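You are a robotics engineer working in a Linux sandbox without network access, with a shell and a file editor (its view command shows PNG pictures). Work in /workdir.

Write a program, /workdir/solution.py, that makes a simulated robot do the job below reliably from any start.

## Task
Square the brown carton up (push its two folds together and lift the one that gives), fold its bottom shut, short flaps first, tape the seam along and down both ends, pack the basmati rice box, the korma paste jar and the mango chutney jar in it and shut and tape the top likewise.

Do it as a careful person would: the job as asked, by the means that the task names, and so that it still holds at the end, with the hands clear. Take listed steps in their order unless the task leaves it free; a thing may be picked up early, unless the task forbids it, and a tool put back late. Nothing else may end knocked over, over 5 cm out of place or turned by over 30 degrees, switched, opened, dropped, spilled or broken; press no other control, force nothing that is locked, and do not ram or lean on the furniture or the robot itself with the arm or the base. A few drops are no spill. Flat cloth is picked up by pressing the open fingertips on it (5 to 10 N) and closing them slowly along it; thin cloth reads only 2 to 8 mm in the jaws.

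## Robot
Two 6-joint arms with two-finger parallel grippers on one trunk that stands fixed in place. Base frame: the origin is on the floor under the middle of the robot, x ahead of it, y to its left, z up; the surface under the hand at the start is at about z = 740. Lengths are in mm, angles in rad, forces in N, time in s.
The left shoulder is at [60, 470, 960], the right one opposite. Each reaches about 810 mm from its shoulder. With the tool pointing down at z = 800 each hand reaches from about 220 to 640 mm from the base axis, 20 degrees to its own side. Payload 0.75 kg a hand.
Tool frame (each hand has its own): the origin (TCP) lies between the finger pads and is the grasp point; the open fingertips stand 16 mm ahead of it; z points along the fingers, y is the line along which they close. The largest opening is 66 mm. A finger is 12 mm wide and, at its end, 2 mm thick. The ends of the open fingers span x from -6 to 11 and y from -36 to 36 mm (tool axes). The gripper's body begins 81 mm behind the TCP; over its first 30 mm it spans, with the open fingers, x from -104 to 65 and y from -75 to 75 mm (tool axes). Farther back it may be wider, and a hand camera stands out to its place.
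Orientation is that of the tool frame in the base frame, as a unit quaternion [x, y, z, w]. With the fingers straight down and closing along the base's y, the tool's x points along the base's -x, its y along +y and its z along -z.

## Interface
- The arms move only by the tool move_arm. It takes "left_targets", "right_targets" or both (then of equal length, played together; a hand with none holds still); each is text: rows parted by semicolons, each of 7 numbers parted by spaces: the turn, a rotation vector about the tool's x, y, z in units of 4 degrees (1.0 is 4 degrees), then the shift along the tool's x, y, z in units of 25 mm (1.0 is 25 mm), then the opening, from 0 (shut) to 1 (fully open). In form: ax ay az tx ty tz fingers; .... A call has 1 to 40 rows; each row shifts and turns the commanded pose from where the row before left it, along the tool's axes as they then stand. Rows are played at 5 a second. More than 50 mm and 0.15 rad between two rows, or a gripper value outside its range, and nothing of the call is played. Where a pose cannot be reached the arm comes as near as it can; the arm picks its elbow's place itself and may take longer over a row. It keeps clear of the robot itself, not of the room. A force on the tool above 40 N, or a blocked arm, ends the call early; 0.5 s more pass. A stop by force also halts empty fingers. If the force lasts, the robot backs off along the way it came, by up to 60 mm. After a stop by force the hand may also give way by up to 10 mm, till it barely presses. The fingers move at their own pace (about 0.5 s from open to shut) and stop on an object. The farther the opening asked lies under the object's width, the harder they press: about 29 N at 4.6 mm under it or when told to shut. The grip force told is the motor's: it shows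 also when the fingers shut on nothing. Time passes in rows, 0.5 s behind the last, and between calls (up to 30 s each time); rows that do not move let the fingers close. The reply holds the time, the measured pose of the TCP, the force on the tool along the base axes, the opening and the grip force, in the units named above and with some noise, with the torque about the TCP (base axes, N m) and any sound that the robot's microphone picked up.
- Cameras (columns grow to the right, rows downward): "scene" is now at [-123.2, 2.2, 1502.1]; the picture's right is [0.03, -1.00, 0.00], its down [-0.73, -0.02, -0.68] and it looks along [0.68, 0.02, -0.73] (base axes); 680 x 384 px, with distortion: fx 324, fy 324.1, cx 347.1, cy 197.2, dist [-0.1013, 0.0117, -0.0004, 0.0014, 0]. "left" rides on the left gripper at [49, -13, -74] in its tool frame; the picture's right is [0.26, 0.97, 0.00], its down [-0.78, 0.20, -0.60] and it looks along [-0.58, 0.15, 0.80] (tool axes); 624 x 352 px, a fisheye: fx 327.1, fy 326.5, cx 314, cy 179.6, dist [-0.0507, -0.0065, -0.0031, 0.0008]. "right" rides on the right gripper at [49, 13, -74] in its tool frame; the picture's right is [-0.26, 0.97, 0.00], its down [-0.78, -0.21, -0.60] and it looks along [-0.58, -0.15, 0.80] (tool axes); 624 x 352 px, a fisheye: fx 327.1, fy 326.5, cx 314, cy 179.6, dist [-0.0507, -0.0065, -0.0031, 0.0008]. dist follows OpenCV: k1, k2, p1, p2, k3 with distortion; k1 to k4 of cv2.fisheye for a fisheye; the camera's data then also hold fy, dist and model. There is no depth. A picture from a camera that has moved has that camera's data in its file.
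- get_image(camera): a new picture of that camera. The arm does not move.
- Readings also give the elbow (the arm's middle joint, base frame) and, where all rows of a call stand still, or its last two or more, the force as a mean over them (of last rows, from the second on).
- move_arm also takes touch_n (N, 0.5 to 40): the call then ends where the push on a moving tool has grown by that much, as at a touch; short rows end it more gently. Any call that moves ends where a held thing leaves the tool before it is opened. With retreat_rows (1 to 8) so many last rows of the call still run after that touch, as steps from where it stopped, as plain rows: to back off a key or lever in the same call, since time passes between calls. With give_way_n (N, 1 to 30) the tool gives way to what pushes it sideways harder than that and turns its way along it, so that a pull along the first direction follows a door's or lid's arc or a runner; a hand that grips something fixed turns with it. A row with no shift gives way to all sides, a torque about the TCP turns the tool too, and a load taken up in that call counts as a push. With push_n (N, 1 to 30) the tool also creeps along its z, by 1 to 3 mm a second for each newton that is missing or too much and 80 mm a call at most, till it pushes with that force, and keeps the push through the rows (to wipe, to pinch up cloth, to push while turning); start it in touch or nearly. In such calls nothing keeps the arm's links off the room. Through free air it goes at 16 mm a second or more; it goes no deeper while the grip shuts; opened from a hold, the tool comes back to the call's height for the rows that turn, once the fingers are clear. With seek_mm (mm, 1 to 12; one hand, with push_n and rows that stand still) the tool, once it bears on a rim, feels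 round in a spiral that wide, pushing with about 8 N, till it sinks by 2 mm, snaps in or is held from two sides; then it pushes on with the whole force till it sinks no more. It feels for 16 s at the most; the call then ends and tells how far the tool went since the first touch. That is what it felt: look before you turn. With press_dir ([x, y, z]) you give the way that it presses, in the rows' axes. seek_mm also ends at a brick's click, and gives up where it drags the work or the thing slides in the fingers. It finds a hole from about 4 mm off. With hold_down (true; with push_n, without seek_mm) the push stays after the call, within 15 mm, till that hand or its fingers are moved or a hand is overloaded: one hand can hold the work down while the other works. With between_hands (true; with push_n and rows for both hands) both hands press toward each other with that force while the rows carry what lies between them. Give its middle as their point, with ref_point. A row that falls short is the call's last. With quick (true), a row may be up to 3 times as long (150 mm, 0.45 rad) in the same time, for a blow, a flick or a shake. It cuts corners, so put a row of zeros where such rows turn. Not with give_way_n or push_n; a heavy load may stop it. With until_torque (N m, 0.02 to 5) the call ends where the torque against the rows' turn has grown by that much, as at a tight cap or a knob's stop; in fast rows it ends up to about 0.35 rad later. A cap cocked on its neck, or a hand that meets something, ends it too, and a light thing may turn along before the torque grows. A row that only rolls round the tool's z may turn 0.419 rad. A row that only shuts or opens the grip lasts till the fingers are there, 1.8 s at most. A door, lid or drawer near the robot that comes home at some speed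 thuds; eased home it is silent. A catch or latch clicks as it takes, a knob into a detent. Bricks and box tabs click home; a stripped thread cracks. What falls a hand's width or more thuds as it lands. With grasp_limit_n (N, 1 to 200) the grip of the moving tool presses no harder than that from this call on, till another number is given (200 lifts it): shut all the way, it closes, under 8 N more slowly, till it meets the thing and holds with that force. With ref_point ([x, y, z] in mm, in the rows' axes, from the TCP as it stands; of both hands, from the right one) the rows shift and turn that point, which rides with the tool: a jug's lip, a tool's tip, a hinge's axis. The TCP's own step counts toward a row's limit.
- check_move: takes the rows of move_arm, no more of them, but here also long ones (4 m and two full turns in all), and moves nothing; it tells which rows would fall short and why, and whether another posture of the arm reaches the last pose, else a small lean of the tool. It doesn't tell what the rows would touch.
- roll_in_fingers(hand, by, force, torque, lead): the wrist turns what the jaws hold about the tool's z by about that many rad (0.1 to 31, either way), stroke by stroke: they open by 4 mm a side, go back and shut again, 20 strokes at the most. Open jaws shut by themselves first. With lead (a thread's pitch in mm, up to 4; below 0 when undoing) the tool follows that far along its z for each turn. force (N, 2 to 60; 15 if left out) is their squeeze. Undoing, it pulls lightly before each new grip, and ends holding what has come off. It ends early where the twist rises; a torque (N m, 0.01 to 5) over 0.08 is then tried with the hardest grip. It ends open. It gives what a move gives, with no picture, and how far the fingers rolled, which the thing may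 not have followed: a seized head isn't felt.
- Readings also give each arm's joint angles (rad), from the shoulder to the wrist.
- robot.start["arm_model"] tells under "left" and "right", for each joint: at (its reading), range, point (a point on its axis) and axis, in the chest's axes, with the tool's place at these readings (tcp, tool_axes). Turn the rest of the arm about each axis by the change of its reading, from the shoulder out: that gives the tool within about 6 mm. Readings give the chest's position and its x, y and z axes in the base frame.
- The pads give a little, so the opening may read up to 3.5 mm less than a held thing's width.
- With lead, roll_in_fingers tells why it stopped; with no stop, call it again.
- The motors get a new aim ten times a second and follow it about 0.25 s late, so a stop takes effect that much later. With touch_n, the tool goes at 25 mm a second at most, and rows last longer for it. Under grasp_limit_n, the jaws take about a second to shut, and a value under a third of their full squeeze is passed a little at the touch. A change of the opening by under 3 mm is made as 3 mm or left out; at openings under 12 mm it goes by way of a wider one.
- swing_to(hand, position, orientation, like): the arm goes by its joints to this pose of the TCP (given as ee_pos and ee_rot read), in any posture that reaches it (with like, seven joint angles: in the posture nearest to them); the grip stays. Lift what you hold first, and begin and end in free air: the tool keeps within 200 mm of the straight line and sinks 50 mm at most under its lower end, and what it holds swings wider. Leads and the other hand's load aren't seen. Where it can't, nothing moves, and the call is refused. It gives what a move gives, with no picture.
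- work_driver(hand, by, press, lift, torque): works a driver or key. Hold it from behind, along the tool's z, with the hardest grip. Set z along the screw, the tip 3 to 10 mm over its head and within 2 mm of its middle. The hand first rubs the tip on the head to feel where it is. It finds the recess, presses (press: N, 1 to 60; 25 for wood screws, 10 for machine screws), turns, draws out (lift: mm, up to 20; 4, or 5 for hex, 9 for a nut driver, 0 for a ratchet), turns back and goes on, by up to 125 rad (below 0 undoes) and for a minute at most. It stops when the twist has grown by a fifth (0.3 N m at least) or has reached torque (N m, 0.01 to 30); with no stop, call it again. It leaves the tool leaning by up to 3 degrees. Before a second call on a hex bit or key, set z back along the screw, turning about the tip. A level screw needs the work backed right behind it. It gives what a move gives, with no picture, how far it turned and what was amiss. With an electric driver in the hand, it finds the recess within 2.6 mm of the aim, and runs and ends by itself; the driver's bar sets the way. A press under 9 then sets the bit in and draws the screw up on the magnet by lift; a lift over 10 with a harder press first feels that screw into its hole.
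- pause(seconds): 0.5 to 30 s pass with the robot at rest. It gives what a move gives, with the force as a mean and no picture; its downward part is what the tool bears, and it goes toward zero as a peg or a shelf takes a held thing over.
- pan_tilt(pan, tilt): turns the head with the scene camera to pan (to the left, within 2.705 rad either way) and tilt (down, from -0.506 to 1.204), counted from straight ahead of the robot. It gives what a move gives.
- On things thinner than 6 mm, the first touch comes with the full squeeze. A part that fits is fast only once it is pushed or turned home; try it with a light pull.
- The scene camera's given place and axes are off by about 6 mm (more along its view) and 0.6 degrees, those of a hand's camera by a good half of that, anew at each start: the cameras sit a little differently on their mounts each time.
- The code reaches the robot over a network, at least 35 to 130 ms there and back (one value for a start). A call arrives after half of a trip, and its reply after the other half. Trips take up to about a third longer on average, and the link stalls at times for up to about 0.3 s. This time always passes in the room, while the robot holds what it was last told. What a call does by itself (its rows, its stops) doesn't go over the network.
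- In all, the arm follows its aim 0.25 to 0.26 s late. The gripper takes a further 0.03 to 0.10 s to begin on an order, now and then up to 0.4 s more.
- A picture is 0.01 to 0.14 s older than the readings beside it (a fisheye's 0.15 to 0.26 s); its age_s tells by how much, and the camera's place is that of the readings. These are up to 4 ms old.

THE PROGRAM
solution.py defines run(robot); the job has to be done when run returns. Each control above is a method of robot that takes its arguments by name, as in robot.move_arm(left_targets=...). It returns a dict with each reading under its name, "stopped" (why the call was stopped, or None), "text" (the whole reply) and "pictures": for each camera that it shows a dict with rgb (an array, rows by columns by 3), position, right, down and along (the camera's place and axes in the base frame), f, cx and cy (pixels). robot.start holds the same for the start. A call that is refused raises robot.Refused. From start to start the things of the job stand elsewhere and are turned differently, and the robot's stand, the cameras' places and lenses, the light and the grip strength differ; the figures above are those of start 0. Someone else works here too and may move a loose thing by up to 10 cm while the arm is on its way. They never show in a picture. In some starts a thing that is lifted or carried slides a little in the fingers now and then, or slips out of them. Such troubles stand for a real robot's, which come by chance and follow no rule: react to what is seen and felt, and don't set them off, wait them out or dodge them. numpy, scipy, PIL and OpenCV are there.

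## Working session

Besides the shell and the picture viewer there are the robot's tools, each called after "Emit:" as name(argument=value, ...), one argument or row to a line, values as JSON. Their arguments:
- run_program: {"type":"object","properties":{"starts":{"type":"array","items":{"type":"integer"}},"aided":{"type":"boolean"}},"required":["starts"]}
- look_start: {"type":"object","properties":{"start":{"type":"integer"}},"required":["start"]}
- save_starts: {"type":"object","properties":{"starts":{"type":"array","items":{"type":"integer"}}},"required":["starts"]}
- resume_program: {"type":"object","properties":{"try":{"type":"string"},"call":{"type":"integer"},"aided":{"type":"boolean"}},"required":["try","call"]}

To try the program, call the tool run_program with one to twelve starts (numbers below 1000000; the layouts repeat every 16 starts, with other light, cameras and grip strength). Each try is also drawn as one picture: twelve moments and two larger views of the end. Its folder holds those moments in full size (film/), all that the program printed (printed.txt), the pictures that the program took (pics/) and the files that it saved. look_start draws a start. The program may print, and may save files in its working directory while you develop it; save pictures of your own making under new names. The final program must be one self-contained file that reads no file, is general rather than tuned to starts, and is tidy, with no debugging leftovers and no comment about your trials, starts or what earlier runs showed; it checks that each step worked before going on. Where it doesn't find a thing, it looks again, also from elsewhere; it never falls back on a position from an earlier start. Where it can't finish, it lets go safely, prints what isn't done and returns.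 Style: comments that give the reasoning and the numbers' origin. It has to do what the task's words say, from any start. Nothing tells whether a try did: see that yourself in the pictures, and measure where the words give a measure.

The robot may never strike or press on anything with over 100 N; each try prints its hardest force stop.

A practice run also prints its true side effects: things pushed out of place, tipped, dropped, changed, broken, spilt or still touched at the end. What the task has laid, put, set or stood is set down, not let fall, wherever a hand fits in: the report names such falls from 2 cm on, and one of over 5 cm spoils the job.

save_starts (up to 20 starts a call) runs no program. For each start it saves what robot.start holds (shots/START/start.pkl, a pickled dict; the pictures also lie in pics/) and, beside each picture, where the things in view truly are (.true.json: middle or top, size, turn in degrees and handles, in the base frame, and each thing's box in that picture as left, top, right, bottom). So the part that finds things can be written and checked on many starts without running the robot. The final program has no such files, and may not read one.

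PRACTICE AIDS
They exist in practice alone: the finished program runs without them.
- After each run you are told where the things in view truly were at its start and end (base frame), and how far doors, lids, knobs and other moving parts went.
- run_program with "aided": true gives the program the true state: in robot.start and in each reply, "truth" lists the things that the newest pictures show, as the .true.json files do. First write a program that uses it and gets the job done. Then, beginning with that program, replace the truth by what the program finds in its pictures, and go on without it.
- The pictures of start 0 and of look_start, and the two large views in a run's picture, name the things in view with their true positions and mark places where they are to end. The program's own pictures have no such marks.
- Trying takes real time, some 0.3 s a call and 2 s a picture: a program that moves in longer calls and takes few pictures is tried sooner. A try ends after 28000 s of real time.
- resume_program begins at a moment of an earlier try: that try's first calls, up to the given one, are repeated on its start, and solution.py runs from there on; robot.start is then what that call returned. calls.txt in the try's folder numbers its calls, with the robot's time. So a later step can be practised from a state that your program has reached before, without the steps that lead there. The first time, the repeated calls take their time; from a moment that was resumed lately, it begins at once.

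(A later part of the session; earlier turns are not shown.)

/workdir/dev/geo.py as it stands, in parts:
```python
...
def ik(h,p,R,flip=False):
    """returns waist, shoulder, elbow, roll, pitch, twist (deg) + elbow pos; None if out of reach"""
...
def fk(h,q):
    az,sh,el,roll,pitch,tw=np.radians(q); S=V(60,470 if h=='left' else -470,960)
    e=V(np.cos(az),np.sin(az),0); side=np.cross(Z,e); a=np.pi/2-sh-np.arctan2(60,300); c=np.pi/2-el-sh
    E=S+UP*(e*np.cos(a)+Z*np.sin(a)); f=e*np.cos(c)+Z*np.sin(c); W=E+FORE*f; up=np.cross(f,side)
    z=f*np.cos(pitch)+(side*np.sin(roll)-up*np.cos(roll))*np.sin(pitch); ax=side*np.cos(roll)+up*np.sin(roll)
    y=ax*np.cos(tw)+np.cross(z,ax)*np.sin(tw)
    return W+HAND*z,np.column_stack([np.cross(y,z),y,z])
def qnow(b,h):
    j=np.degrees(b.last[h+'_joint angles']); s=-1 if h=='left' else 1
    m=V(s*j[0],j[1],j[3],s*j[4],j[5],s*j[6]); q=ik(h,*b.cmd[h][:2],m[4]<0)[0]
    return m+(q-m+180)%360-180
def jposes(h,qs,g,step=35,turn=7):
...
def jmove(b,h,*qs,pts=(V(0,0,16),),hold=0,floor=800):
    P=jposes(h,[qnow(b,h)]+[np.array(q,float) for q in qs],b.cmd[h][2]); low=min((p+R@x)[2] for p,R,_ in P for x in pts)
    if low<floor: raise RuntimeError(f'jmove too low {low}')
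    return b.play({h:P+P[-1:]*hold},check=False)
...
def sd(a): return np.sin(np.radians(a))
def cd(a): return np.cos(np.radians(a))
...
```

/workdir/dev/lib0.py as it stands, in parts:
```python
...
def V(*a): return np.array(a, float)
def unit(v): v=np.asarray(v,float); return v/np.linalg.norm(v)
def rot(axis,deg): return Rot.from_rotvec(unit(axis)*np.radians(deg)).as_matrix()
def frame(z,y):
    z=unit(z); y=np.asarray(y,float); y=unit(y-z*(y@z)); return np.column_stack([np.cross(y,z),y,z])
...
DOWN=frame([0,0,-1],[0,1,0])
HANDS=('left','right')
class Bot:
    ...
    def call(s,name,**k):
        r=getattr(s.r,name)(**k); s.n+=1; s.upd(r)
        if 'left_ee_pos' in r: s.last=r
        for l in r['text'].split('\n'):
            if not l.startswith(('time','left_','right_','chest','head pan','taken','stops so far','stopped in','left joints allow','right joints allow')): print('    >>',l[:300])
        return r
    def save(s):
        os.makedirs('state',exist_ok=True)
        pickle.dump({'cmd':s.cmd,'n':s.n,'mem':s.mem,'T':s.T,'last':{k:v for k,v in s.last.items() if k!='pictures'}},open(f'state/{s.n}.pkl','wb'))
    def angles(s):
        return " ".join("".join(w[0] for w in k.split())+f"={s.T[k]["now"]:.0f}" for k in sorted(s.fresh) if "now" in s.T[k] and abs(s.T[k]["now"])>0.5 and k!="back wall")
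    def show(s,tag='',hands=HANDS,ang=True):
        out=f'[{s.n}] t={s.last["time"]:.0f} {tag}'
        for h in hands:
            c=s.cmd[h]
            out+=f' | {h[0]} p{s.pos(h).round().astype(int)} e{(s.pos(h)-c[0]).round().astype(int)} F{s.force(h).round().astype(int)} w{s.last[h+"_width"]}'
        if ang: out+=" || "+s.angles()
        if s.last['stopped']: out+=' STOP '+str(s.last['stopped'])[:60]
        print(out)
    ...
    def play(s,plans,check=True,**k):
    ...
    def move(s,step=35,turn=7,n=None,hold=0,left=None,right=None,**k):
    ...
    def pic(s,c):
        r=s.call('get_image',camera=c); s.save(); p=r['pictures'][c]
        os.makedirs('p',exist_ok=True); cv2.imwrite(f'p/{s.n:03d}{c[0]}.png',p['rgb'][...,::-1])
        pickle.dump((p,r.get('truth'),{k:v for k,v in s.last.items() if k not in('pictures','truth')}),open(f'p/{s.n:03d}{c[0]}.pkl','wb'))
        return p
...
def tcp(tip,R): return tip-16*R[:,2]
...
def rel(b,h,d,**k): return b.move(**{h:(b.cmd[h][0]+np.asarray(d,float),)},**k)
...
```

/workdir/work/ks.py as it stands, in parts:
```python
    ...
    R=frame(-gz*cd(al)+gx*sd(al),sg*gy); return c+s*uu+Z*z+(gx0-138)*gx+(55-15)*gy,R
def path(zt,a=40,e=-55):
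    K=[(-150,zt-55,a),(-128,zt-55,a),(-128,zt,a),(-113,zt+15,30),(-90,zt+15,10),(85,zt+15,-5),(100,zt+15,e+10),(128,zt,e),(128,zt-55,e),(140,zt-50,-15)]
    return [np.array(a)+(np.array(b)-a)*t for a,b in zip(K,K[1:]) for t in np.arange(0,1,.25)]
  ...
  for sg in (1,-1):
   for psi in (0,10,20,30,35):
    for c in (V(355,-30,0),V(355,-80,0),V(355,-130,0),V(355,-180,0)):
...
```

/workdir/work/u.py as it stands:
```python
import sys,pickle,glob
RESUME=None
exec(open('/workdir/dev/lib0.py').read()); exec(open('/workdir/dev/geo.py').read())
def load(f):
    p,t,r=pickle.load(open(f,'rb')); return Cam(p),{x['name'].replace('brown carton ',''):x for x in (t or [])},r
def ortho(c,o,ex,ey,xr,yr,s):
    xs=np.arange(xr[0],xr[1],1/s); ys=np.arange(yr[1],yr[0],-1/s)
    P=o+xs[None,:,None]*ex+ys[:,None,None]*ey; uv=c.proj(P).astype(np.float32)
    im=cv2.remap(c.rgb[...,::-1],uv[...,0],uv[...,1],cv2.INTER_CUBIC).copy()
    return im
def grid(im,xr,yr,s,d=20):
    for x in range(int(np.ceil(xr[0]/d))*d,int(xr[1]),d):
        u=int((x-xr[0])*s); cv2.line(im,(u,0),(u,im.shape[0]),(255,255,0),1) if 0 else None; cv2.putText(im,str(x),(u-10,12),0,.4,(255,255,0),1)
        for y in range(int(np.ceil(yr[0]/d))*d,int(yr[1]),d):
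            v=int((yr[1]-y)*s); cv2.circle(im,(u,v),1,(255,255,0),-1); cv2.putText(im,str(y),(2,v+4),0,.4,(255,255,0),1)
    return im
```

```bash
cd /workdir; for r in 010 029 030 032 033 034; do echo "=== $r"; f=$(ls runs/$r*/*.py 2>/dev/null | head -1); head -1 $f; sed -n '/^def run(robot)/,/^_run=run/p' $f | sed '/^_run=run/,$d'; done; echo; cat runs/027*/log.txt | cut -c1-220 | tail -28
```

```text
=== 010
RESUME=None
def run(robot):
    b=Bot(robot)
    for a in [(42,35,0,90,0),(42,35,0,90,5),(42,35,0,90,7),(42,35,0,90,9),(42,48,0,90,-4)]:
        if trial(b,*a): break
    b.pic('scene'); b.pic('left'); b.pic('right')
=== 029
RESUME=('028_start10',82)
def run(robot):
    b=Bot(robot); T=b.T; b.pic('scene'); c,u,w=cframe(T); print(c,u,w,T['left bottom flap']['pivot'],T['front bottom flap']['pivot'])
    b.move(**{h:(None,None,.5) for h in HANDS},hold=2); b.move(**{h:(b.cmd[h][0]+45*Z,) for h in HANDS})
    def pose(h,a,out=0,up=0,r=58):
        o=u*(1 if h=='left' else -1); R=frame(-Z*cd(25)-o*sd(25),b.cmd[h][1][:,1]*[0,1,0])
        R=frame(R[:,2],u*np.sign(u@b.cmd[h][1][:,1]))
        return (tcp(c+o*(110-r*sd(a)+5*cd(a)+out)+Z*(912+r*cd(a)+5*sd(a)+up),R),R,0)
    b.move(**{h:pose(h,0,25,40) for h in HANDS}); b.move(**{h:pose(h,0,25) for h in HANDS},hold=1); b.show(); b.pic('scene')
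    for top in (90,):
        for a in (15,30,45,60,75,90,105,120,135):
            b.move(**{h:pose(h,a) for h in HANDS},step=8); b.show(a)
            if a in(45,90,135): b.pic('scene')
        b.move(**{h:pose(h,90,0,70) for h in HANDS},step=10,hold=2); b.pic('scene'); b.show()
        b.call('pause',seconds=10); b.pic('scene'); b.show()
=== 030
RESUME=('029_start10',104)
def run(robot):
    b=Bot(robot); T=b.T; b.pic('scene'); c,u,w=cframe(T)
    def pose(h,a,out=0,up=0,r=58):
        o=u*(1 if h=='left' else -1); R=frame(-Z*cd(25)-o*sd(25),u*np.sign(u@b.cmd[h][1][:,1]))
        return (tcp(c+o*(110-r*sd(a)+5*cd(a)+out)+Z*(912+r*cd(a)+5*sd(a)+up),R),R,0)
    for top,wait in ((110,30),(135,30),(160,0)):
        for a in range(75,top+1,5 if top==110 else 15):
            if a==75 or a>top-30: b.move(**{h:pose(h,a) for h in HANDS},step=8)
        b.move(**{h:pose(h,top) for h in HANDS},step=8); b.show(top)
        if wait: b.call('pause',seconds=wait); b.show('held')
        b.move(**{h:pose(h,90) for h in HANDS},step=10); b.show('at90')
        b.move(**{h:pose(h,90,0,60) for h in HANDS},step=10,hold=2); b.show('free')
    b.pic('scene')
=== 032
RESUME=('029_start10',104)
def run(robot):
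    b=Bot(robot); T=b.T; b.pic('scene')
    for h,o2,goal in (('left','right',24),('right','left',12)):
        c,u,w=cframe(T); s=1 if h=='left' else -1
        b.move(**{o2:(c-s*u*190+Z*1030,)})
        R=frame(-Z,u*np.sign(u@b.cmd[h][1][:,1]))
        P=lambda op,d: (c+s*u*(113.5+(7 if op>60 else 2)-op/2)+Z*(912+16-d),R,op/66)
        b.move(**{h:P(66,-55)},hold=1); b.show(hands=[h])
        for op,d in ((66,0),(66,20),(66,35),(50,45),(35,48),(goal,48)):
            b.move(**{h:P(op,d)},step=8,hold=2); b.show((op,d),[h])
        b.pic('scene')
        b.move(**{h:P(66,40)},step=8,hold=2); b.move(**{h:P(66,-60)},step=15,hold=2); b.show('free',[h]); b.pic('scene')
=== 033
RESUME=('032_start10',129)
def run(robot):
    b=Bot(robot); T=b.T; b.pic('scene'); c,u,w=cframe(T)
    def pose(h,a,out=0,up=0,r=60,lean=30):
        s=1 if h=='left' else -1; o=-w*s; z=-Z*cd(lean)-s*u*sd(lean); R=frame(z,w)
        if R[:,0]@(s*u)>0: R=R@rot(Z,180)
        return (tcp(c+s*u*30+o*(75-r*sd(a)+6*cd(a)+out)+Z*(917+r*cd(a)+6*sd(a)+up),R),R,0)
    b.move(**{h:(b.cmd[h][0]+u*(50 if h=='left' else -50)+50*Z,None,0) for h in HANDS})
    for h in HANDS: goto(b,h,*pose(h,0,25,50)[:2])
    b.move(**{h:pose(h,0,25) for h in HANDS},hold=1); b.show(); b.pic('scene')
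    for a in (0,20,40,60,75,90,100):
        b.move(**{h:pose(h,a) for h in HANDS},step=8); b.show(a)
        if a in(40,100): b.pic('scene')
    b.move(**{h:pose(h,100,up=-8) for h in HANDS},step=4); b.show('down'); b.pic('scene'); brief(b,'carton')
    b.call('pause',seconds=10); b.save()
    for a in (75,60,40,20):
        b.move(**{h:pose(h,a) for h in HANDS},step=8,hold=2); b.show(a)
    b.pic('scene')
=== 034
RESUME=('033_start10',153)
def run(robot):
    b=Bot(robot); T=b.T; b.pic('scene'); c,u,w=cframe(T)
    b.move(**{h:(b.cmd[h][0]+u*(40 if h=='left' else -60)+60*Z,) for h in HANDS})
    goto(b,'right',[420,-450,1000],DOWN); b.move(right=(None,None,1),hold=1); b.pic('right')
    g=T['red tape gun']; Rz=rot(Z,g['yaw']); H=np.array(g['handles'][0]); G=H+Rz@V(45,3,-3)
    b.move(right=(G+100*Z,Rz@DOWN,1)); b.move(right=(G,),step=15,hold=1)
    b.move(right=(None,None,0),hold=4); b.show(); rel(b,'right',[0,0,200],step=20,hold=2); b.show()
    R=frame(-Z*cd(30)-u*sd(30),w)
    if R[:,0]@u>0: R=R@rot(Z,180)
    b.move(left=(tcp(c+u*60+Z*990,R),R,1),hold=1); b.pic('scene')
    b.move(left=(tcp(c+u*60+Z*912,R),R,1),step=8,hold=2); b.show('held'); b.pic('scene'); c,u,w=cframe(T)
    R0=gunR(0,u); R=R0@rot(Y,-7)
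    b.move(right=(c-u*170+Z*880-R0@RO,R),turn=5,hold=1); b.show('gun up'); b.pic('scene'); brief(b,'red tape gun','inside'); b.pic('left'); b.pic('right')

right [ 382. -185.  975.] (array([ 41.5,  14. ,  80.2,   0. ,  85.8, -72.7]), array([ 157.9, -383.3, 1236.5])) (array([ 41.5,  15.1,  86.3,   0. ,  78.6, 147.3]), array([ 161.8, -379.9, 1234. ]))
[56] t=69  | l p[400 201 994] e[ 0  1 -6] F[ 2 -1 -4] w65.5 | r p[ 379 -189 1018] e[-3 -4 -2] F[-6 -5 -2] w39.2 || bbf=1 ltf=-1 lw=26 rtf=1 rw=26
[58] t=73  | l p[400 201 994] e[ 0  1 -6] F[ 2 -1 -4] w65.5 | r p[ 381 -187  979] e[-1 -2  4] F[4 3 6] w2.5 || bbf=1 ltf=-1 lw=27 rtf=1 rw=27
left [348.  87. 979.] (array([-53.1,  24.6,  63.3,   0. ,  92.1,  10.1]), array([ 167.8,  326.6, 1207.8])) (array([ -53.1,   24.9,   70.5,    0. ,   84.6, -129.9]), array([ 168.5,  325.7, 1206.9]))
[62] t=79  | l p[ 347   89 1027] e[-1  2  3] F[-4  6 -2] w39.6 | r p[ 342 -137  978] e[ 0 -7  3] F[-6 -9  1] w2.5 || bbf=1 ftf=3 ltf=-2 lw=27 rbf=1 rtf=1 rw=27
[64] t=82  | l p[348  89 985] e[0 2 6] F[-4  5  1] w2.5 | r p[ 342 -137  978] e[ 0 -7  4] F[-6 -9  1] w2.5 || bbf=1 ftf=3 lbf=-2 ltf=-2 lw=26 rtf=1 rw=26
[66] t=85 a60 | l p[348  89 982] e[0 2 3] F[ 1 -2  4] w2.2 | r p[ 343 -137  979] e[ 1 -7  4] F[-2 -5  4] w2.5 || bbf=1 btf=1 ftf=4 ltf=-2 lw=58 rbf=1 rtf=1 rw=58
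   M [0.32, 0.15, 0.01] [-0.01, -0.1, -0.35]
[67] t=87 a90 | l p[344  87 982] e[-4  0  3] F[-8  8  0] w2.2 | r p[ 344 -137  979] e[ 2 -7  4] F[-4 -9  1] w2.5 || bbf=1 btf=2 ftf=1 ltf=-2 lw=86 rbf=2 rtf=1 rw=86
   M [-0.29, -0.36, -0.07] [0.16, -0.3, -0.37]
[68] t=90 a120 | l p[344  86 982] e[-4 -1  3] F[-3  2  0] w2.2 | r p[ 344 -136  979] e[ 2 -6  4] F[3 2 6] w2.5 || bbf=1 btf=1 ftf=1 ltf=-2 lw=117 rbf=3 rtf=1 rw=117
   M [0.02, -0.09, 0.01] [-0.16, -0.02, -0.31]
Traceback (most recent call last):
  File "solution.py", line 203, in run
    try: _run(robot)
         ~~~~^^^^^^^
  File "solution.py", line 196, in run
    b.move(**{h:(None,rot(Z,a-th)@C[h][1]) for h in HANDS},turn=4,hold=1); b.show(f'a{a}'); print('   M',b.last['left_moment'],b.last['right_moment'])
    ~~~~~~^^^^^^^^^^^^^^^^^^^^^^^^^^^^^^^^^^^^^^^^^^^^^^^^^^^^^^^^^^^^^^^
  File "solution.py", line 81, in move
    return s.play(plans,**k)
           ~~~~~~^^^^^^^^^^^
  File "solution.py", line 54, in play
    if bad and check: raise RuntimeError(f'{h} path: {bad}')
                      ^^^^^^^^^^^^^^^^^^^^^^^^^^^^^^^^^^^^^^
RuntimeError: right path: row 4 joints [  50.3   17.3   83.     0.    79.7 -173.2]
```

```bash
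cd /workdir; sed -n '/^def trial/,/^def run/p' runs/010*/solution.py; cat runs/010*/log.txt | cut -c1-200 | tail -14; cat runs/011*/log.txt | cut -c1-200 | head -16; cat runs/025*/log.txt | cut -c1-200| grep -v "^\[\[" | tail -22; python3 - <<'E'
import json,glob
for n in (1,10):
  for f in glob.glob(f'shots/{n}/pics/*scene.true.json'):
    d=json.load(open(f)); d=d if isinstance(d,list) else d.get('things',d.get('truth'))
    for t in d:
        if 'leaflet' in t['name'] or 'tree' in t['name'] or 'star' in t['name'] or 'bead' in t['name'] or 'candle' in t['name']: print(n,t['name'],t.get('centre'),t.get('size'),t.get('yaw'))
E
```

```text
def trial(b,ll,lr,yl,yr,up=0):
    Rz,u,w,LF,RF=locate(b); print('trial',ll,lr,yl,yr,up,LF)
    Rl=Rz@rot(X,-ll)@rot(Z,yl)@DOWN; Rr=Rz@rot(X,lr)@rot(Z,yr)@DOWN
    b.move(left=(tcp(LF+20*u+50*Z,Rl),Rl,0.0),right=(tcp(RF-20*u+50*Z,Rr),Rr,0),hold=1)
    sync(b,'left',*b.cmd['left'][:2]); sync(b,'right',*b.cmd['right'][:2]); b.show('sync')
    b.move(left=(tcp(LF+20*u+15*Z,Rl),),right=(tcp(RF-20*u+15*Z,Rr),),hold=1)
    for h in HANDS: touch(b,h,-30*Z); b.show('touch',[h])
    b.move(left=(b.cmd['left'][0]-25*u-7*Z,),right=(b.cmd['right'][0]+20*u+up*Z,),step=5,hold=2); b.show('in')
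    b.move(left=(b.cmd['left'][0]-30*u-8*X,),right=(b.cmd['right'][0]+30*u-12*X,),step=5,hold=2); b.show('squeeze')
    b.move(right=(b.cmd['right'][0]+5*u+30*Z,),step=5,hold=12); b.show('lift'); print(b.T['left wall']['now'])
    if b.T['left wall']['now']>4: return True
    b.move(right=(b.cmd['right'][0]-5*u-30*Z,),step=10)
    b.move(left=(b.cmd['left'][0]+55*u+8*X+5*Z,),right=(b.cmd['right'][0]-50*u+12*X,),hold=1)
    b.move(left=(b.cmd['left'][0]+40*Z,),right=(b.cmd['right'][0]+40*Z,),hold=1)
def run(robot):
trial 42 35 0 90 0 [445.  55. 740.]
[4] t=5 sync | l p[442  86 798] e[-3  0 -4] F[1 0 4] w0.0 | r p[ 440 -344  800] e[-5  1 -3] F[-5 -1  4] w0.0 || lw=2
[6] t=8 touch | l p[438  88 754] e[-6  3  0] F[-2  0  2] w0.0 || lw=2 STOP stopped in row 4 (left hand): the force on the tool changed 
[7] t=9 touch | r p[ 438 -345  762] e[-7 -1  0] F[2 0 2] w0.0 || lw=2 STOP stopped in row 4 (right hand): the force on the tool changed
[8] t=11 in | l p[443  69 754] e[-2  8  7] F[-11  12  12] w0.0 | r p[ 436 -328  762] e[-9 -3  0] F[-2 -1  1] w0.0 || lw=2
[9] t=14 squeeze | l p[460  62 754] e[23 32  7] F[-11  22  16] w0.0 | r p[ 441 -329  762] e[  8 -35   0] F[  7 -16   4] w0.0 || lw=2
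[10] t=18 lift | l p[460  62 754] e[24 31  7] F[-10  22  16] w0.0 | r p[ 438 -327  783] e[  6 -37 -10] F[  6 -15  -7] w0.0 || lw=9
8.9
[15] t=20 a15 | l p[460  62 754] e[16 22  7] F[-5 13 10] w0.0 | r p[ 437 -326  785] e[ -3 -29 -10] F[ -4 -12  -5] w0.0 || lw=10 rw=10
[411.0, -53.0, 819.0] -94.0
[16] t=21 a22 | l p[460  62 754] e[12 16  7] F[-7 12 10] w0.0 | r p[ 435 -324  801] e[ -5 -25 -12] F[-2 -9 -6] w0.0 || lw=10 rw=10
[410.0, -50.0, 823.0] -94.0
[17] t=23 a30 | l p[461  63 754] e[ 7 10  7] F[-6  8  8] w0.0 | r p[ 436 -320  822] e[ -4 -23  -9] F[-2 -9 -6] w0.0 || lw=10 rw=10
[410.0, -44.0, 829.0] -94.0
[19] t=25 a45 | l p[462  66 754] e[5 9 7] F[-6  8  8] w0.0 | r p[ 437 -296  854] e[ -5 -17 -10] F[-2 -8 -5] w0.0 || lw=33 rw=33
[411.0, -46.0, 822.0] -94.0
[20] t=27 a60 | l p[462  67 754] e[4 8 7] F[-6  7  8] w0.0 | r p[ 441 -265  879] e[ -3 -15  -9] F[-1 -5 -3] w0.0 || lw=52 rw=52
[411.0, -50.0, 819.0] -94.0
[22] t=29 a75 | l p[462  67 754] e[4 8 7] F[-6  6  7] w0.0 | r p[ 447 -228  902] e[  1 -13   0] F[-4 -6  2] w0.0 || lw=70 rw=70
[411.0, -51.0, 819.0] -94.0
[23] t=31 a90 | l p[462  67 754] e[4 8 7] F[-5  6  8] w0.0 | r p[ 448 -183  912] e[-1 -7  5] F[-7 -6  8] w0.0 || lw=88 rw=88
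[411.0, -52.0, 820.0] -94.0
[26] t=35 released | l p[462  66 754] e[4 7 7] F[-6  7  9] w0.0 | r p[ 442 -238  899] e[-3 -2 -9] F[11  3 -4] w0.0 || lw=65 rw=65
[28] t=45 later | l p[462  66 754] e[4 7 7] F[-6  7  8] w0.0 | r p[ 442 -238  899] e[-3 -2 -9] F[11  3 -4] w0.0 || lw=65 rw=65
 [-1.   0.  -0.1]
 [ 0.  -0.8 -0.6]] (array([ 67.9,  23.9, 124.6, -79.6,  47.7,  47.8]), array([ 126.4, -306.7, 1210. ])) (array([  67.9,   23.9,  124.6,  -79.6,   47.7, -132.2]), array([ 126.4, -306.7, 1210. ]))
[35] t=46  | l p[400 201 994] e[ 0  1 -6] F[ 2 -1 -4] w65.5 | r p[ 289 -175  905] e[-4 -6 -1] F[-2 -8  1] w65.9 || lw=32 rw=32
[36] t=48  | l p[400 201 994] e[ 0  1 -6] F[ 2 -1 -4] w65.5 | r p[ 289 -172  840] e[-4 -3  6] F[0 2 3] w65.9 || lw=32 rw=32
[38] t=50  | l p[400 201 994] e[ 0  1 -6] F[ 2 -1 -4] w65.5 | r p[ 332 -178  831] e[-7 -6  2] F[-4 -7  4] w65.9 || lw=32 rw=32
[40] t=52  | l p[400 201 994] e[ 0  1 -6] F[ 2 -1 -4] w65.5 | r p[ 333 -178  831] e[-5 -6  2] F[-3 -6  4] w4.3 || bbf=-12 btf=-1 ltf=-2 lw=2 rw=2
      inside  {'top': [426.0, -24.0, 861.0], 'yaw': -92.0}
      back bottom flap  {'centre': [361.0, -172.0, 816.0], 'handles': [[333.0, -206.0, 830.0]], 'axis': [-0.04, -1.0, 0.0], 'pivot': [395.0, -173.0, 798.0], 'now': -11.8}
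[42] t=54 p50 | r p[ 343 -177  891] e[-5 -4 -8] F[ 0  0 -6] w3.2 || bbf=-11 btf=-1 ftf=2 ltf=-2 lw=2 rw=2
      inside  {'top': [443.0, -26.0, 896.0], 'yaw': -92.0}
      back bottom flap  {'centre': [368.0, -174.0, 869.0], 'handles': [[346.0, -208.0, 890.0]], 'axis': [-0.04, -1.0, 0.0], 'pivot': [396.0, -174.0, 843.0], 'now': -11.4}
[44] t=56 p65 | r p[ 364 -177  960] e[-4 -3 -9] F[-1 -2 -5] w2.5 || bbf=-7 btf=-1 ltf=-2 lw=2 rw=2
      inside  {'top': [463.0, -31.0, 927.0], 'yaw': -91.0}
      back bottom flap  {'centre': [383.0, -179.0, 931.0], 'handles': [[368.0, -213.0, 959.0]], 'axis': [-0.03, -1.0, 0.03], 'pivot': [400.0, -180.0, 897.0], 'now': -6.9}
[46] t=58 p90 | r p[ 404 -180 1037] e[-4 -3 -2] F[-11  -9  -6] w2.5 || bbf=-2 btf=-1 ftf=1 lw=26 rtf=1 rw=26
      inside  {'top': [418.0, -53.0, 953.0], 'yaw': -91.0}
      back bottom flap  {'centre': [407.0, -186.0, 1000.0], 'handles': [[405.0, -221.0, 1031.0]], 'axis': [-0.02, -1.0, 0.03], 'pivot': [408.0, -187.0, 962.0], 'now': -2.3}
1 carton leaflet [647.0, -166.0, 873.0] [420.0, 193.0, 265.0] -87.0
10 gold star [445.0, 395.0, 777.0] [55.0, 27.0, 75.0] -90.0
10 wooden bead [380.0, 456.0, 752.0] [30.0, 30.0, 25.0] 90.0
```

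```bash
cd /workdir; sed -i 's/for psi in (0,10,20,30,35)/for psi in (35,40,45)/; s/def path(zt,a=40/def path(zt,a=25/; s/for c in (V(355,-30,0).*/for c in (V(350,-20,0),V(350,-70,0)):/; s/(-113,zt+15,30)/(-113,zt+15,20)/' work/ks.py; python3 work/ks.py; python3 - <<'E'
import json,glob
for n in range(16):
  for f in glob.glob(f'shots/{n}/pics/*.true.json'):
    d=json.load(open(f)); d=d if isinstance(d,list) else d.get('things',d.get('truth'))
    for t in d:
        if 'gun' in t['name']: print(n,t['centre'],t['yaw'],t['handles'])
E
```

```text
-35  1 35 [350. -20.] roll -168..-152 pitch 53..106 twist -80..26 rad 332..507 zmin 844
-35 flip -1 45 [350. -20.] roll 0..18 pitch -100..-56 twist -68..30 rad 360..466 zmin 844
-20 flip -1 35 [350. -20.] roll 2..49 pitch -91..-51 twist -101..26 rad 308..516 zmin 886
-20 flip -1 35 [350. -70.] roll -7..45 pitch -95..-56 twist -94..30 rad 279..467 zmin 886
-20 flip -1 40 [350. -20.] roll -5..42 pitch -88..-50 twist -94..29 rad 323..492 zmin 886
-20 flip -1 40 [350. -70.] roll -13..39 pitch -91..-55 twist -88..33 rad 292..443 zmin 886
-20 flip -1 45 [350. -20.] roll -12..35 pitch -85..-51 twist -87..34 rad 336..468 zmin 886
-20 flip -1 45 [350. -70.] roll -19..33 pitch -88..-56 twist -82..38 rad 301..419 zmin 886
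0 flip -1 35 [350. -20.] roll -16..83 pitch -64..-30 twist -131..36 rad 296..561 zmin 933
0 flip -1 35 [350. -70.] roll -28..77 pitch -67..-30 twist -120..46 rad 267..512 zmin 933
0 flip -1 40 [350. -20.] roll -26..78 pitch -62..-29 twist -124..45 rad 311..534 zmin 933
0 flip -1 40 [350. -70.] roll -37..73 pitch -65..-29 twist -115..53 rad 280..485 zmin 933
0 flip -1 45 [350. -20.] roll -36..72 pitch -60..-28 twist -117..54 rad 323..507 zmin 933
0 flip -1 45 [350. -70.] roll -45..68 pitch -64..-28 twist -110..60 rad 289..458 zmin 933
35  -1 45 [350. -70.] roll -74..81 pitch 16..82 twist -81..68 rad 325..568 zmin 999
4 [406.0, -518.0, 769.0] 11.0 [[318.0, -553.0, 769.0]]
4 [406.0, -518.0, 769.0] 11.0 [[318.0, -553.0, 769.0]]
4 [406.0, -518.0, 769.0] 11.0 [[318.0, -553.0, 769.0]]
```

```bash
cd /workdir; cat > dev/steps.py <<'E'
SIDE={'left':1,'right':-1}
class Frame:
    def __init__(s,c,psi): s.c=V(c[0],c[1],0); s.psi=psi; s.u=V(-sd(psi),cd(psi),0); s.w=V(cd(psi),sd(psi),0)
    def at(s,u,w,z): return s.c+s.u*u+s.w*w+Z*z
    def __repr__(s): return f'c{s.c[:2]} psi{s.psi:.1f}'
def tframe(b,near=40):
    T=b.T; l=np.array(T['left wall']['centre']); r=np.array(T['right wall']['centre']); d=l-r
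    psi=np.degrees(np.arctan2(-d[0],d[1])); psi=(psi-near+90)%180-90+near
    t=T['inside']; p2=(t['yaw']+90-near+90)%180-90+near
    if 'left wall' in b.fresh and 'right wall' in b.fresh: return Frame((l+r)/2,psi)
    return Frame(t['top'],p2)
def look(b,tag=''):
    b.pic('scene'); F=tframe(b); print('  ',tag,F,b.angles()); return F
def pick_twist(h,p,R,want,flip=False):
    return min((R,R@rot(Z,180)),key=lambda Q:abs(ik(h,p,Q,flip)[0][5]-want))
def gotos(b,floor=800,flip={},**goals):
    P={h:jposes(h,[qnow(b,h),ik(h,np.asarray(g[0],float),g[1],flip.get(h,False))[0]],g[2] if len(g)>2 else b.cmd[h][2]) for h,g in goals.items()}
    n=max(map(len,P.values())); return b.play({h:p+p[-1:]*(n-len(p)) for h,p in P.items()},check=False)
def both(f): return {h:f(h,SIDE[h]) for h in HANDS}
def square(b,W):
    T=b.T; b.pic('scene'); th=T['left wall']['now']
    for h in ('right','left'):
        f=T[h+' bottom flap']; a=unit(np.array(f['axis'])*[1,1,0]); G=np.array(f['pivot'])+62*Z
        R=pick_twist(h,G,frame(-Z,np.cross(Z,a)),60)
        gotos(b,**{h:(G+45*Z,R,.6)}); b.move(**{h:(G,)},step=10,hold=1); b.move(**{h:(None,None,0)},hold=4)
        if h=='right': b.move(right=(W.c-110*Y+G[2]*Z,),step=10,hold=1); b.pic('scene')
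    b.show('pinched'); F=tframe(b,0); th=T['left wall']['now']+F.psi; R0={h:b.cmd[h][1] for h in HANDS}; z=b.cmd['left'][0][2]
    def go(psi,shear):
        G=Frame(W.c,psi); b.move(**both(lambda h,s:(G.at(110*s,0,z),rot(Z,psi+shear-th)@R0[h])),turn=4,step=12,hold=1); b.show((psi,shear))
    go(0,90); go(0,135); go(W.psi/2,135-W.psi/2); go(W.psi,92)
    b.move(**both(lambda h,s:(None,None,.6)),hold=3); b.move(**both(lambda h,s:(b.cmd[h][0]+45*Z,)),step=12,hold=1)
def short_pose(b,F,h,zh,a,out=0,up=0,r=58):
    s=SIDE[h]; R=frame(-Z*cd(25)-s*F.u*sd(25),F.u*np.sign(F.u@b.cmd[h][1][:,1]))
    return tcp(F.at(s*(110-r*sd(a)+5*cd(a)+out),0,zh+r*cd(a)+5*sd(a)+up),R),R,0
def fold_short(b,F,zh,top=125):
    for k in (dict(a=0,out=25,up=40),dict(a=0,out=25)): b.move(**both(lambda h,s:short_pose(b,F,h,zh,**k)),hold=1)
    for a in list(range(20,top,20))+[top]: b.move(**both(lambda h,s:short_pose(b,F,h,zh,a)),step=8)
    b.show('short')
    b.move(**both(lambda h,s:short_pose(b,F,h,zh,90,0,70)),step=10,hold=1)
def crease(b,F,h,zh):
    s=SIDE[h]; R=frame(-Z,F.u*np.sign(F.u@b.cmd[h][1][:,1]))
    P=lambda op,d,gap:(F.at(s*(113.5+gap-op/2),0,zh+16-d),R,op/66)
    b.move(**{h:P(58,-60,10)},hold=1)
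    for k in ((58,0,10),(58,35,10),(45,45,6),(30,48,3),(12,48,2)): b.move(**{h:P(*k)},step=8,hold=2)
    b.show('crease',[h])
    b.move(**{h:P(58,40,10)},step=8,hold=2); b.move(**{h:P(58,-60,10)},step=15)
def long_pose(F,h,zh,a,out=0,up=0,r=60,u0=10):
    s=SIDE[h]; lean=s*unit(F.u+F.w*.8); R=frame(-Z*cd(30)-lean*sd(30),F.w)
    if R[:,0]@lean>0: R=R@rot(Z,180)
    return tcp(F.at(s*u0,s*(75-r*sd(a)+6*cd(a)+out),zh+r*cd(a)+6*sd(a)+up),R),R,0
def fold_long(b,F,zh):
    gotos(b,**both(lambda h,s:long_pose(F,h,zh,0,25,50))); b.move(**both(lambda h,s:long_pose(F,h,zh,0,25)),hold=1)
    for a in (0,20,40,60,75,90,100): b.move(**both(lambda h,s:long_pose(F,h,zh,a)),step=8)
    b.show('long'); b.pic('scene'); b.call('pause',seconds=10); b.save()
    b.move(**both(lambda h,s:long_pose(F,h,zh,50,0,30)),step=10); b.move(**both(lambda h,s:long_pose(F,h,zh,0,0,50)))
E
cat > dev/e.py <<'E'
def run(robot):
    b=Bot(robot); W=Frame((350,-40),40)
    square(b,W); F=look(b,'squared')
    fold_short(b,F,912); F=look(b,'short')
    for h,o in (('left','right'),('right','left')):
        b.move(**{o:(F.at(SIDE[o]*150,SIDE[o]*30,1030),)}); crease(b,F,h,912); F=look(b,'creased')
    b.move(**both(lambda h,s:(F.at(s*110,s*60,1035),)))
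    fold_long(b,F,917); F=look(b,'long')
E
sed -i 's#dev/lib0.py dev/geo.py}#dev/lib0.py dev/geo.py dev/steps.py}#' mk; ./mk dev/e.py 026 53; cat >> work/u.py <<'E'
exec(open('/workdir/dev/steps.py').read())
E
python3 - <<'E'
exec(open('/workdir/work/u.py').read())
F=Frame((350,-40),40)
for h in HANDS:
    for k in ((0,25,50),(0,25),(100,)):
        p,R,_=long_pose(F,h,917,*k); print(h,ik(h,p,R)[0])
    print(ik(h,F.at(SIDE[h]*150,SIDE[h]*30,1030),DOWN))
E
```

```text
left [ -42.    26.6   61.1  -22.5   72.1 -165. ]
left [ -42.    27.    69.9  -24.    63.6 -161. ]
left [ -52.8   29.1   79.   -22.8   49.1 -167.2]
(array([-60. ,  14.6,  76.4,   0. ,  89. , -60. ]), array([ 126.8,  354.1, 1235.1]))
right [ 48.5  -5.1 104.8  23.2  59.5  94.3]
right [ 48.5  -2.8 112.   26.   50.9  89.4]
right [46.7 17.6 97.7 29.1 46.2 83.6]
(array([39.1, 22.2, 65. ,  0. , 92.8, 39.1]), array([ 191. , -363.3, 1215. ]))
```

Emit:
resume_program(
  try="026_start10",
  call=53,
  aided=true,
)

```text
start 10: the program ran to its end; ended at 147 s after 49 calls; force stops 0; side effects: none; picture: runs/046_start10/film.png
truly, at the start (base frame, mm): brown carton middle [445.0, -55.0, 742.0], turned -90.0 degrees; basmati rice box middle [572.0, 280.0, 773.0], turned 40.0 degrees; brown carton inside top [400.0, -55.0, 818.0], turned -90.0 degrees; korma paste jar middle [610.0, 165.0, 773.0], turned 123.0 degrees; mango chutney jar middle [447.0, 241.0, 773.0], turned -113.0 degrees; brown carton left bottom flap middle [360.0, -20.0, 748.0], turned to 0.0 degrees (shut 90.0, open 0.0); brown carton front bottom flap middle [356.0, -55.0, 742.0], turned to 0.0 degrees (shut 90.0, open 0.0); lid middle [447.0, 241.0, 802.0], turned -113.0 degrees; brown carton left wall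 middle [445.0, -20.0, 748.0], turned to 2.0 degrees (shut 90.0, open 0.0); brown carton back bottom flap middle [356.0, -205.0, 751.0], turned to 0.0 degrees (shut 90.0, open 0.0); brown carton back wall middle [445.0, -205.0, 751.0], turned to 178.0 degrees (shut 90.0, open 0.0); brown carton left top flap middle [530.0, -20.0, 748.0], turned to 0.0 degrees (shut 90.0, open 0.0); brown carton front top flap middle [534.0, -55.0, 742.0], turned to 0.0 degrees (shut 90.0, open 0.0); gold star middle [445.0, 395.0, 777.0], turned -90.0 degrees; brown carton back top flap middle [534.0, -205.0, 751.0], turned to 0.0 degrees (shut 90.0, open 0.0); wooden bead middle [380.0, 456.0, 752.0], turned 90.0 degrees
truly, at the end (base frame, mm): brown carton middle [294.0, -101.0, 866.0], turned -41.0 degrees; basmati rice box middle [572.0, 280.0, 773.0], turned 40.0 degrees; brown carton inside top [344.0, -43.0, 911.0], turned -41.0 degrees; korma paste jar middle [610.0, 165.0, 773.0], turned 123.0 degrees; mango chutney jar middle [447.0, 241.0, 773.0], turned -113.0 degrees; brown carton back bottom flap middle [399.0, 11.0, 955.0], turned to 1.2 degrees (shut 90.0, open 0.0); brown carton front bottom flap middle [293.0, -101.0, 955.0], turned to -1.4 degrees (shut 90.0, open 0.0); brown carton back wall middle [399.0, 11.0, 866.0], turned to 92.6 degrees (shut 90.0, open 0.0); brown carton left bottom flap middle [290.0, 2.0, 914.0], turned to 89.3 degrees (shut 90.0, open 0.0); brown carton right bottom flap middle [403.0, -92.0, 910.0], turned to 94.6 degrees (shut 90.0, open 0.0); brown carton left wall middle [262.0, 28.0, 866.0], turned to 87.4 degrees (shut 90.0, open 0.0); brown carton back top flap middle [399.0, 11.0, 778.0], turned to 0.9 degrees (shut 90.0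, open 0.0); brown carton front top flap middle [294.0, -101.0, 778.0], turned to -0.2 degrees (shut 90.0, open 0.0); brown carton left top flap middle [261.0, 29.0, 782.0], turned to -1.3 degrees (shut 90.0, open 0.0); brown carton right top flap middle [431.0, -117.0, 782.0], turned to 1.0 degrees (shut 90.0, open 0.0); lid middle [447.0, 241.0, 802.0], turned -113.0 degrees
truly, parts that move: brown carton left bottom flap turns from 90 (shut) to 0 (open) degrees: 0 at the start, -1.2 to 167.8 on the way, 89.3 at the end; brown carton front bottom flap turns from 90 (shut) to 0 (open) degrees: 0 at the start, -2.2 to 0 on the way, -1.4 at the end; brown carton left wall turns from 90 (shut) to 0 (open) degrees: 2 at the start, 2 to 131.3 on the way, 87.4 at the end; brown carton back bottom flap turns from 90 (shut) to 0 (open) degrees: 0 at the start, -11.8 to 1.6 on the way, 1.2 at the end; brown carton back wall turns from 90 (shut) to 0 (open) degrees: 178 at the start, 48.7 to 178 on the way, 92.6 at the end; brown carton left top flap turns from 90 (shut) to 0 (open) degrees: 0 at the start, -1.9 to 0 on the way, -1.3 at the end; brown carton front top flap turns from 90 (shut) to 0 (open) degrees: 0 at the start, -0.6 to 3.2 on the way, -0.2 at the end; brown carton back top flap turns from 90 (shut) to 0 (open) degrees: 0 at the start, -0.7 to 2.4 on the way, 0.9 at the end
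```

```bash
cd /workdir; ./last 3 0.8 | cut -c1-230
```

```text
runs/046_start10/
[62] t=82 pinched | l p[353  66 975] e[ 0  0 -2] F[ 6 -8  2] w2.5 | r p[ 348 -156  978] e[-2 -6  3] F[-6 -8  0] w2.5 || bbf=1 ftf=3 lbf=-1 ltf=-1 lw=25 rtf=1 rw=25
[63] t=87 (0, 90) | l p[346  68 973] e[-4 -2 -4] F[  9 -13   5] w2.2 | r p[ 349 -156  978] e[-1 -6  1] F[-6 -7 -2] w2.5 || bbf=1 ftf=2 ltf=-2 lw=85 rbf=2 rtf=1 rw=85
[64] t=90 (0, 135) | l p[345  69 974] e[-5 -1 -3] F[  6 -11   4] w2.2 | r p[ 348 -155  978] e[-2 -5  1] F[-4 -5 -1] w2.5 || bbf=1 lbf=1 ltf=-2 lw=131 rbf=3 rtf=1 rw=131
[65] t=91 (20.0, 115.0) | l p[314  64 973] e[ 2  1 -4] F[  8 -12   4] w2.2 | r p[ 383 -146  978] e[-4 -3  1] F[-9 -9 -1] w2.5 || bbf=1 lbf=1 ltf=-2 lw=115 rbf=3 rtf=1 rw=115
[66] t=93 (40, 92) | l p[279  45 974] e[ 0  1 -4] F[ 5 -9  0] w2.2 | r p[ 416 -127  978] e[-5 -3  1] F[-10 -11  -3] w2.5 || bbf=1 btf=1 lbf=1 ltf=-2 lw=92 rbf=3 rtf=1 rw=92
   squared c[349. -43.] psi42.1 bbf=1 btf=1 lbf=1 ltf=-2 lw=86 rbf=1 rtf=1 rw=86
[78] t=108 short | l p[302   6 907] e[-2 -1 10] F[ 2 -3  6] w0.0 | r p[388 -90 906] e[-5  2  9] F[ 2  2 11] w0.0 || bbf=-1 btf=2 fbf=-2 lbf=112 ltf=-2 lw=87 rbf=120 rtf=1 rw=87
   short c[348.5 -40.5] psi42.5 bbf=-1 btf=1 fbf=-1 lbf=58 ltf=-2 lw=87 rbf=64 rtf=1 rw=87
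[87] t=123 crease | l p[276  39 890] e[ 1 -2 10] F[ 5 -9 11] w12.2 || bbf=1 btf=1 fbf=-1 ftf=1 lbf=168 ltf=-1 lw=88 rbf=64 rtf=1 rw=88
   creased c[345. -32.] psi42.8 btf=1 fbf=-1 ftf=1 lbf=109 ltf=-1 lw=87 rbf=64 rtf=1 rw=87
[97] t=138 crease | r p[ 416 -106  889] e[0 0 0] F[-4 -2  5] w11.2 || bbf=1 btf=1 fbf=-1 lbf=89 ltf=-1 lw=87 rbf=170 rtf=1 rw=87 STOP stopped in row 4 (right hand): the held thing left the tool;
   creased c[344. -43.] psi49.0 bbf=1 btf=1 fbf=-1 lbf=89 ltf=-1 lw=87 rbf=95 rtf=1
Traceback (most recent call last):
  File "solution.py", line 267, in run
    try: _run(robot)
         ~~~~^^^^^^^
  File "solution.py", line 262, in run
    fold_long(b,F,917); F=look(b,'long')
    ~~~~~~~~~^^^^^^^^^
  File "solution.py", line 251, in fold_long
    gotos(b,**both(lambda h,s:long_pose(F,h,zh,0,25,50))); b.move(**both(lambda h,s:long_pose(F,h,zh,0,25)),hold=1)
                                                           ~~~~~~^^^^^^^^^^^^^^^^^^^^^^^^^^^^^^^^^^^^^^^^^^^^^^^^^^
  File "solution.py", line 81, in move
    return s.play(plans,**k)
           ~~~~~~^^^^^^^^^^^
  File "solution.py", line 54, in play
    if bad and check: raise RuntimeError(f'{h} path: {bad}')
                      ^^^^^^^^^^^^^^^^^^^^^^^^^^^^^^^^^^^^^^
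RuntimeError: left path: row 1 joints [ -44.4   20.1   76.1  -19.4   60.  -173.3]
```

```bash
cd /workdir; python3 - <<'E'
s=open('dev/steps.py').read()
s=s.replace("R=frame(-Z*cd(30)-lean*sd(30),F.w)\n    if R[:,0]@lean>0","R=frame(-Z*cd(30)-lean*sd(30),np.cross(Z,lean))\n    if R[:,0]@lean>0")
s+='''
def leaning(d,deg,y=None):
    R=frame(-Z*cd(deg)-d*sd(deg),np.cross(Z,d) if y is None else y)
    return R@rot(Z,180) if R[:,0]@d>0 else R
RO=V(186,43,0)
def gun_pose(F,u,z,phi,w=0,sag=7):
    gx=-Z*cd(phi)+F.u*sd(phi); R=frame(F.w,np.cross(F.w,gx))
    return F.at(u,w,z)-R@RO,R@rot(Y,sag)
def gun_true(b,F):
    g=b.T['red tape gun']; C=np.array(g['centre']); d=np.array(g['handles'][0])-C
    ang=np.degrees(np.arctan2(-(d@F.u),d[2]))+np.degrees(np.arctan2(17,93))
    gx=-Z*cd(ang)+F.u*sd(ang); gy=-Z*sd(ang)-F.u*cd(ang); r=C+138*gx-55*gy-F.c; t=b.T['inside']
    print('      phi %.0f roller u%.0f w%.0f z%.0f (C w%.0f H w%.0f)'%(ang,r@F.u,r@F.w-(d@F.w)*138/93,r[2],(C-F.c)@F.w,(C+d-F.c)@F.w),'' if 'red tape gun' in b.fresh else 'OLD','box',(np.array(t['top'])-F.c)@np.column_stack([F.u,F.w,Z]),t['yaw']+90)
GUNPTS=[V(186,43,0),V(201,58,29),V(201,58,-29),V(201,15,29),V(201,15,-29),V(-102,0,0),V(86,-78,29),V(86,-78,-29),V(140,-24,29),V(32,-24,29)]
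'''
open('dev/steps.py','w').write(s)
E
cat > dev/e.py <<'E'
def run(robot):
    b=Bot(robot); T=b.T; F=look(b)
    b.move(**both(lambda h,s:(F.at(s*110,s*60,1035),)))
    fold_long(b,F,917); F=look(b,'long')
    R=leaning(F.u,30)
    gotos(b,left=(tcp(F.at(72,0,1000),R),R,1),right=(V(420,-450,1000),DOWN,1)); b.pic('right')
    b.move(left=(tcp(F.at(72,0,912),R),R,1),step=8,hold=1); b.move(left=(None,None,.4),hold=2); b.show('held'); F=look(b)
    g=T['red tape gun']; Rz=rot(Z,g['yaw']); H=np.array(g['handles'][0]); G=H+Rz@V(45,3,-3); R=Rz@rot(Z,180)@DOWN
    print(ik('right',G,R)[0])
    gotos(b,right=(G+100*Z,R,1)); b.pic('right'); b.move(right=(G,),step=15,hold=1)
    b.move(right=(None,None,0),hold=4); b.show(); b.pic('right'); rel(b,'right',[0,0,220],step=20,hold=1); b.show(); b.pic('right')
    p,R=gun_pose(F,-190,900,25); jmove(b,'right',ik('right',p,R,True)[0],pts=GUNPTS,hold=2); b.show('pre'); b.pic('scene'); gun_true(b,F); b.pic('right'); b.pic('left')
E
./mk dev/e.py 046 97; python3 - <<'E'
exec(open('/workdir/work/u.py').read())
F=Frame((344,-43),49)
R=leaning(F.u,30); print(ik('left',tcp(F.at(72,0,912),R),R)[0])
Rz=rot(Z,10); G=V(365,-504,769)+Rz@V(45,3,-3); R=Rz@rot(Z,180)@DOWN
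q0=ik('right',G+220*Z,R)[0]; q1=ik('right',*gun_pose(F,-190,900,25),True)[0]; print(q0,q1)
for t in np.linspace(0,1,7):
    p,R=fk('right',q0+(q1-q0)*t); P=np.array([p+R@x for x in GUNPTS]); print(p,P[0],P[5],P.min(0),P.max(0))
E
tail -3 runs/046*/calls.txt | cut -c1-100
```

```text
[-69.4  18.1  97.   21.7  40.  137.9]
[ -3.8  -0.2 104.6   0.   75.6 166.2] [  9.9  16.8 104.8 -66.3 -46.7  76.8]
[ 408.8 -493.2  986. ] [ 599.4 -503.3  986. ] [ 308.3 -510.9  986. ] [ 308.3 -515.4  957. ] [ 616.8 -401.5 1015. ]
[ 480.3 -512.6  980.4] [ 653.9 -446.5 1024.4] [ 396.5 -568.3  963.3] [ 396.5 -568.3  944.1] [ 682.2 -396.8 1058.6]
[ 548.1 -506.4  994. ] [ 664.8 -364.1 1044.7] [ 499.4 -595.   980.6] [ 499.4 -595.   934.9] [ 698.9 -332.5 1078.5]
[ 601.3 -468.5 1016.9] [ 635.6 -281.6 1035.3] [ 596.1 -569.9 1026.1] [ 537.1 -569.9  929. ] [ 668.6 -263.3 1062.7]
[ 628.2 -402.5 1038.4] [ 581.4 -221.6  999.1] [ 659.9 -490.3 1079.6] [ 543.1 -490.3  927.6] [ 659.9 -196.9 1079.6]
[ 620.4 -321.7 1050.4] [ 522.5 -192.4  949.6] [ 668.7 -376.1 1121.8] [ 487.4 -376.1  913.9] [ 668.7 -160.  1121.8]
[ 576.1 -244.8 1050.4] [ 473.  -185.1  901.3] [ 616.6 -263.5 1142.2] [ 439.  -298.1  872.7] [ 616.6 -150.8 1142.2]
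100 141.9 s get_image
101 143.1 s move_arm
102 146.9 s move_arm
```

```bash
cd /workdir; sed -i 's/    R=leaning(F.u,30)$/    R=leaning(F.u,30)@rot(Z,180)/' dev/e.py; ./mk dev/e.py 046 100
```

```text
(no output)
```

Emit:
resume_program(
  try="046_start10",
  call=100,
  aided=true,
)

```text
start 10: the program ran to its end; ended at 201 s after 32 calls; force stops 0; side effects: kit carton front bottom is still touched; kit gun is still touched; kit carton back bottom is still touched; picture: runs/047_start10/film.png
truly, at the start (base frame, mm): brown carton middle [445.0, -55.0, 742.0], turned -90.0 degrees; basmati rice box middle [572.0, 280.0, 773.0], turned 40.0 degrees; brown carton inside top [400.0, -55.0, 818.0], turned -90.0 degrees; korma paste jar middle [610.0, 165.0, 773.0], turned 123.0 degrees; mango chutney jar middle [447.0, 241.0, 773.0], turned -113.0 degrees; brown carton left bottom flap middle [360.0, -20.0, 748.0], turned to 0.0 degrees (shut 90.0, open 0.0); brown carton front bottom flap middle [356.0, -55.0, 742.0], turned to 0.0 degrees (shut 90.0, open 0.0); lid middle [447.0, 241.0, 802.0], turned -113.0 degrees; brown carton left wall middle [445.0, -20.0, 748.0], turned to 2.0 degrees (shut 90.0, open 0.0); brown carton back bottom flap middle [356.0, -205.0, 751.0], turned to 0.0 degrees (shut 90.0, open 0.0); brown carton back wall middle [445.0, -205.0, 751.0], turned to 178.0 degrees (shut 90.0, open 0.0); brown carton left top flap middle [530.0, -20.0, 748.0], turned to 0.0 degrees (shut 90.0, open 0.0); brown carton front top flap middle [534.0, -55.0, 742.0], turned to 0.0 degrees (shut 90.0, open 0.0); gold star middle [445.0, 395.0, 777.0], turned -90.0 degrees; brown carton back top flap middle [534.0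, -205.0, 751.0], turned to 0.0 degrees (shut 90.0, open 0.0); wooden bead middle [380.0, 456.0, 752.0], turned 90.0 degrees
truly, at the end (base frame, mm): brown carton middle [294.0, -95.0, 866.0], turned -41.0 degrees; basmati rice box middle [572.0, 280.0, 773.0], turned 40.0 degrees; brown carton inside top [344.0, -36.0, 911.0], turned -41.0 degrees; korma paste jar middle [610.0, 165.0, 773.0], turned 123.0 degrees; mango chutney jar middle [447.0, 241.0, 773.0], turned -113.0 degrees; brown carton left bottom flap middle [289.0, 8.0, 913.0], turned to 90.0 degrees (shut 90.0, open 0.0); red tape gun middle [566.0, -231.0, 990.0], turned 160.0 degrees; brown carton left wall middle [262.0, 34.0, 866.0], turned to 87.4 degrees (shut 90.0, open 0.0); brown carton front bottom flap middle [319.0, -66.0, 917.0], turned to 90.3 degrees (shut 90.0, open 0.0); brown carton back bottom flap middle [374.0, -11.0, 921.0], turned to 84.6 degrees (shut 90.0, open 0.0); brown carton back wall middle [399.0, 18.0, 866.0], turned to 92.6 degrees (shut 90.0, open 0.0); brown carton right bottom flap middle [403.0, -85.0, 912.0], turned to 91.5 degrees (shut 90.0, open 0.0); brown carton left top flap middle [261.0, 35.0, 781.0], turned to -1.2 degrees (shut 90.0, open 0.0); brown carton front top flap middle [293.0, -96.0, 778.0], turned to -1.6 degrees (shut 90.0, open 0.0); brown carton right wall middle [431.0, -111.0, 866.0], turned to 87.4 degrees (shut 90.0, open 0.0); carton leaflet middle [732.0, -130.0, 873.0], turned -90.0 degrees
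truly, parts that move: brown carton left bottom flap turns from 90 (shut) to 0 (open) degrees: 0 at the start, -1.2 to 167.8 on the way, 90 at the end; brown carton front bottom flap turns from 90 (shut) to 0 (open) degrees: 0 at the start, -2.2 to 90.3 on the way, 90.3 at the end; brown carton left wall turns from 90 (shut) to 0 (open) degrees: 2 at the start, 2 to 131.3 on the way, 87.4 at the end; brown carton back bottom flap turns from 90 (shut) to 0 (open) degrees: 0 at the start, -2.6 to 90.3 on the way, 84.6 at the end; brown carton back wall turns from 90 (shut) to 0 (open) degrees: 178 at the start, 48.7 to 178 on the way, 92.6 at the end; brown carton left top flap turns from 90 (shut) to 0 (open) degrees: 0 at the start, -1.5 to 0 on the way, -1.2 at the end; brown carton front top flap turns from 90 (shut) to 0 (open) degrees: 0 at the start, -1.6 to 3.2 on the way, -1.6 at the end; brown carton back top flap turns from 90 (shut) to 0 (open) degrees: 0 at the start, -0.4 to 4.5 on the way, 4.4 at the end
```

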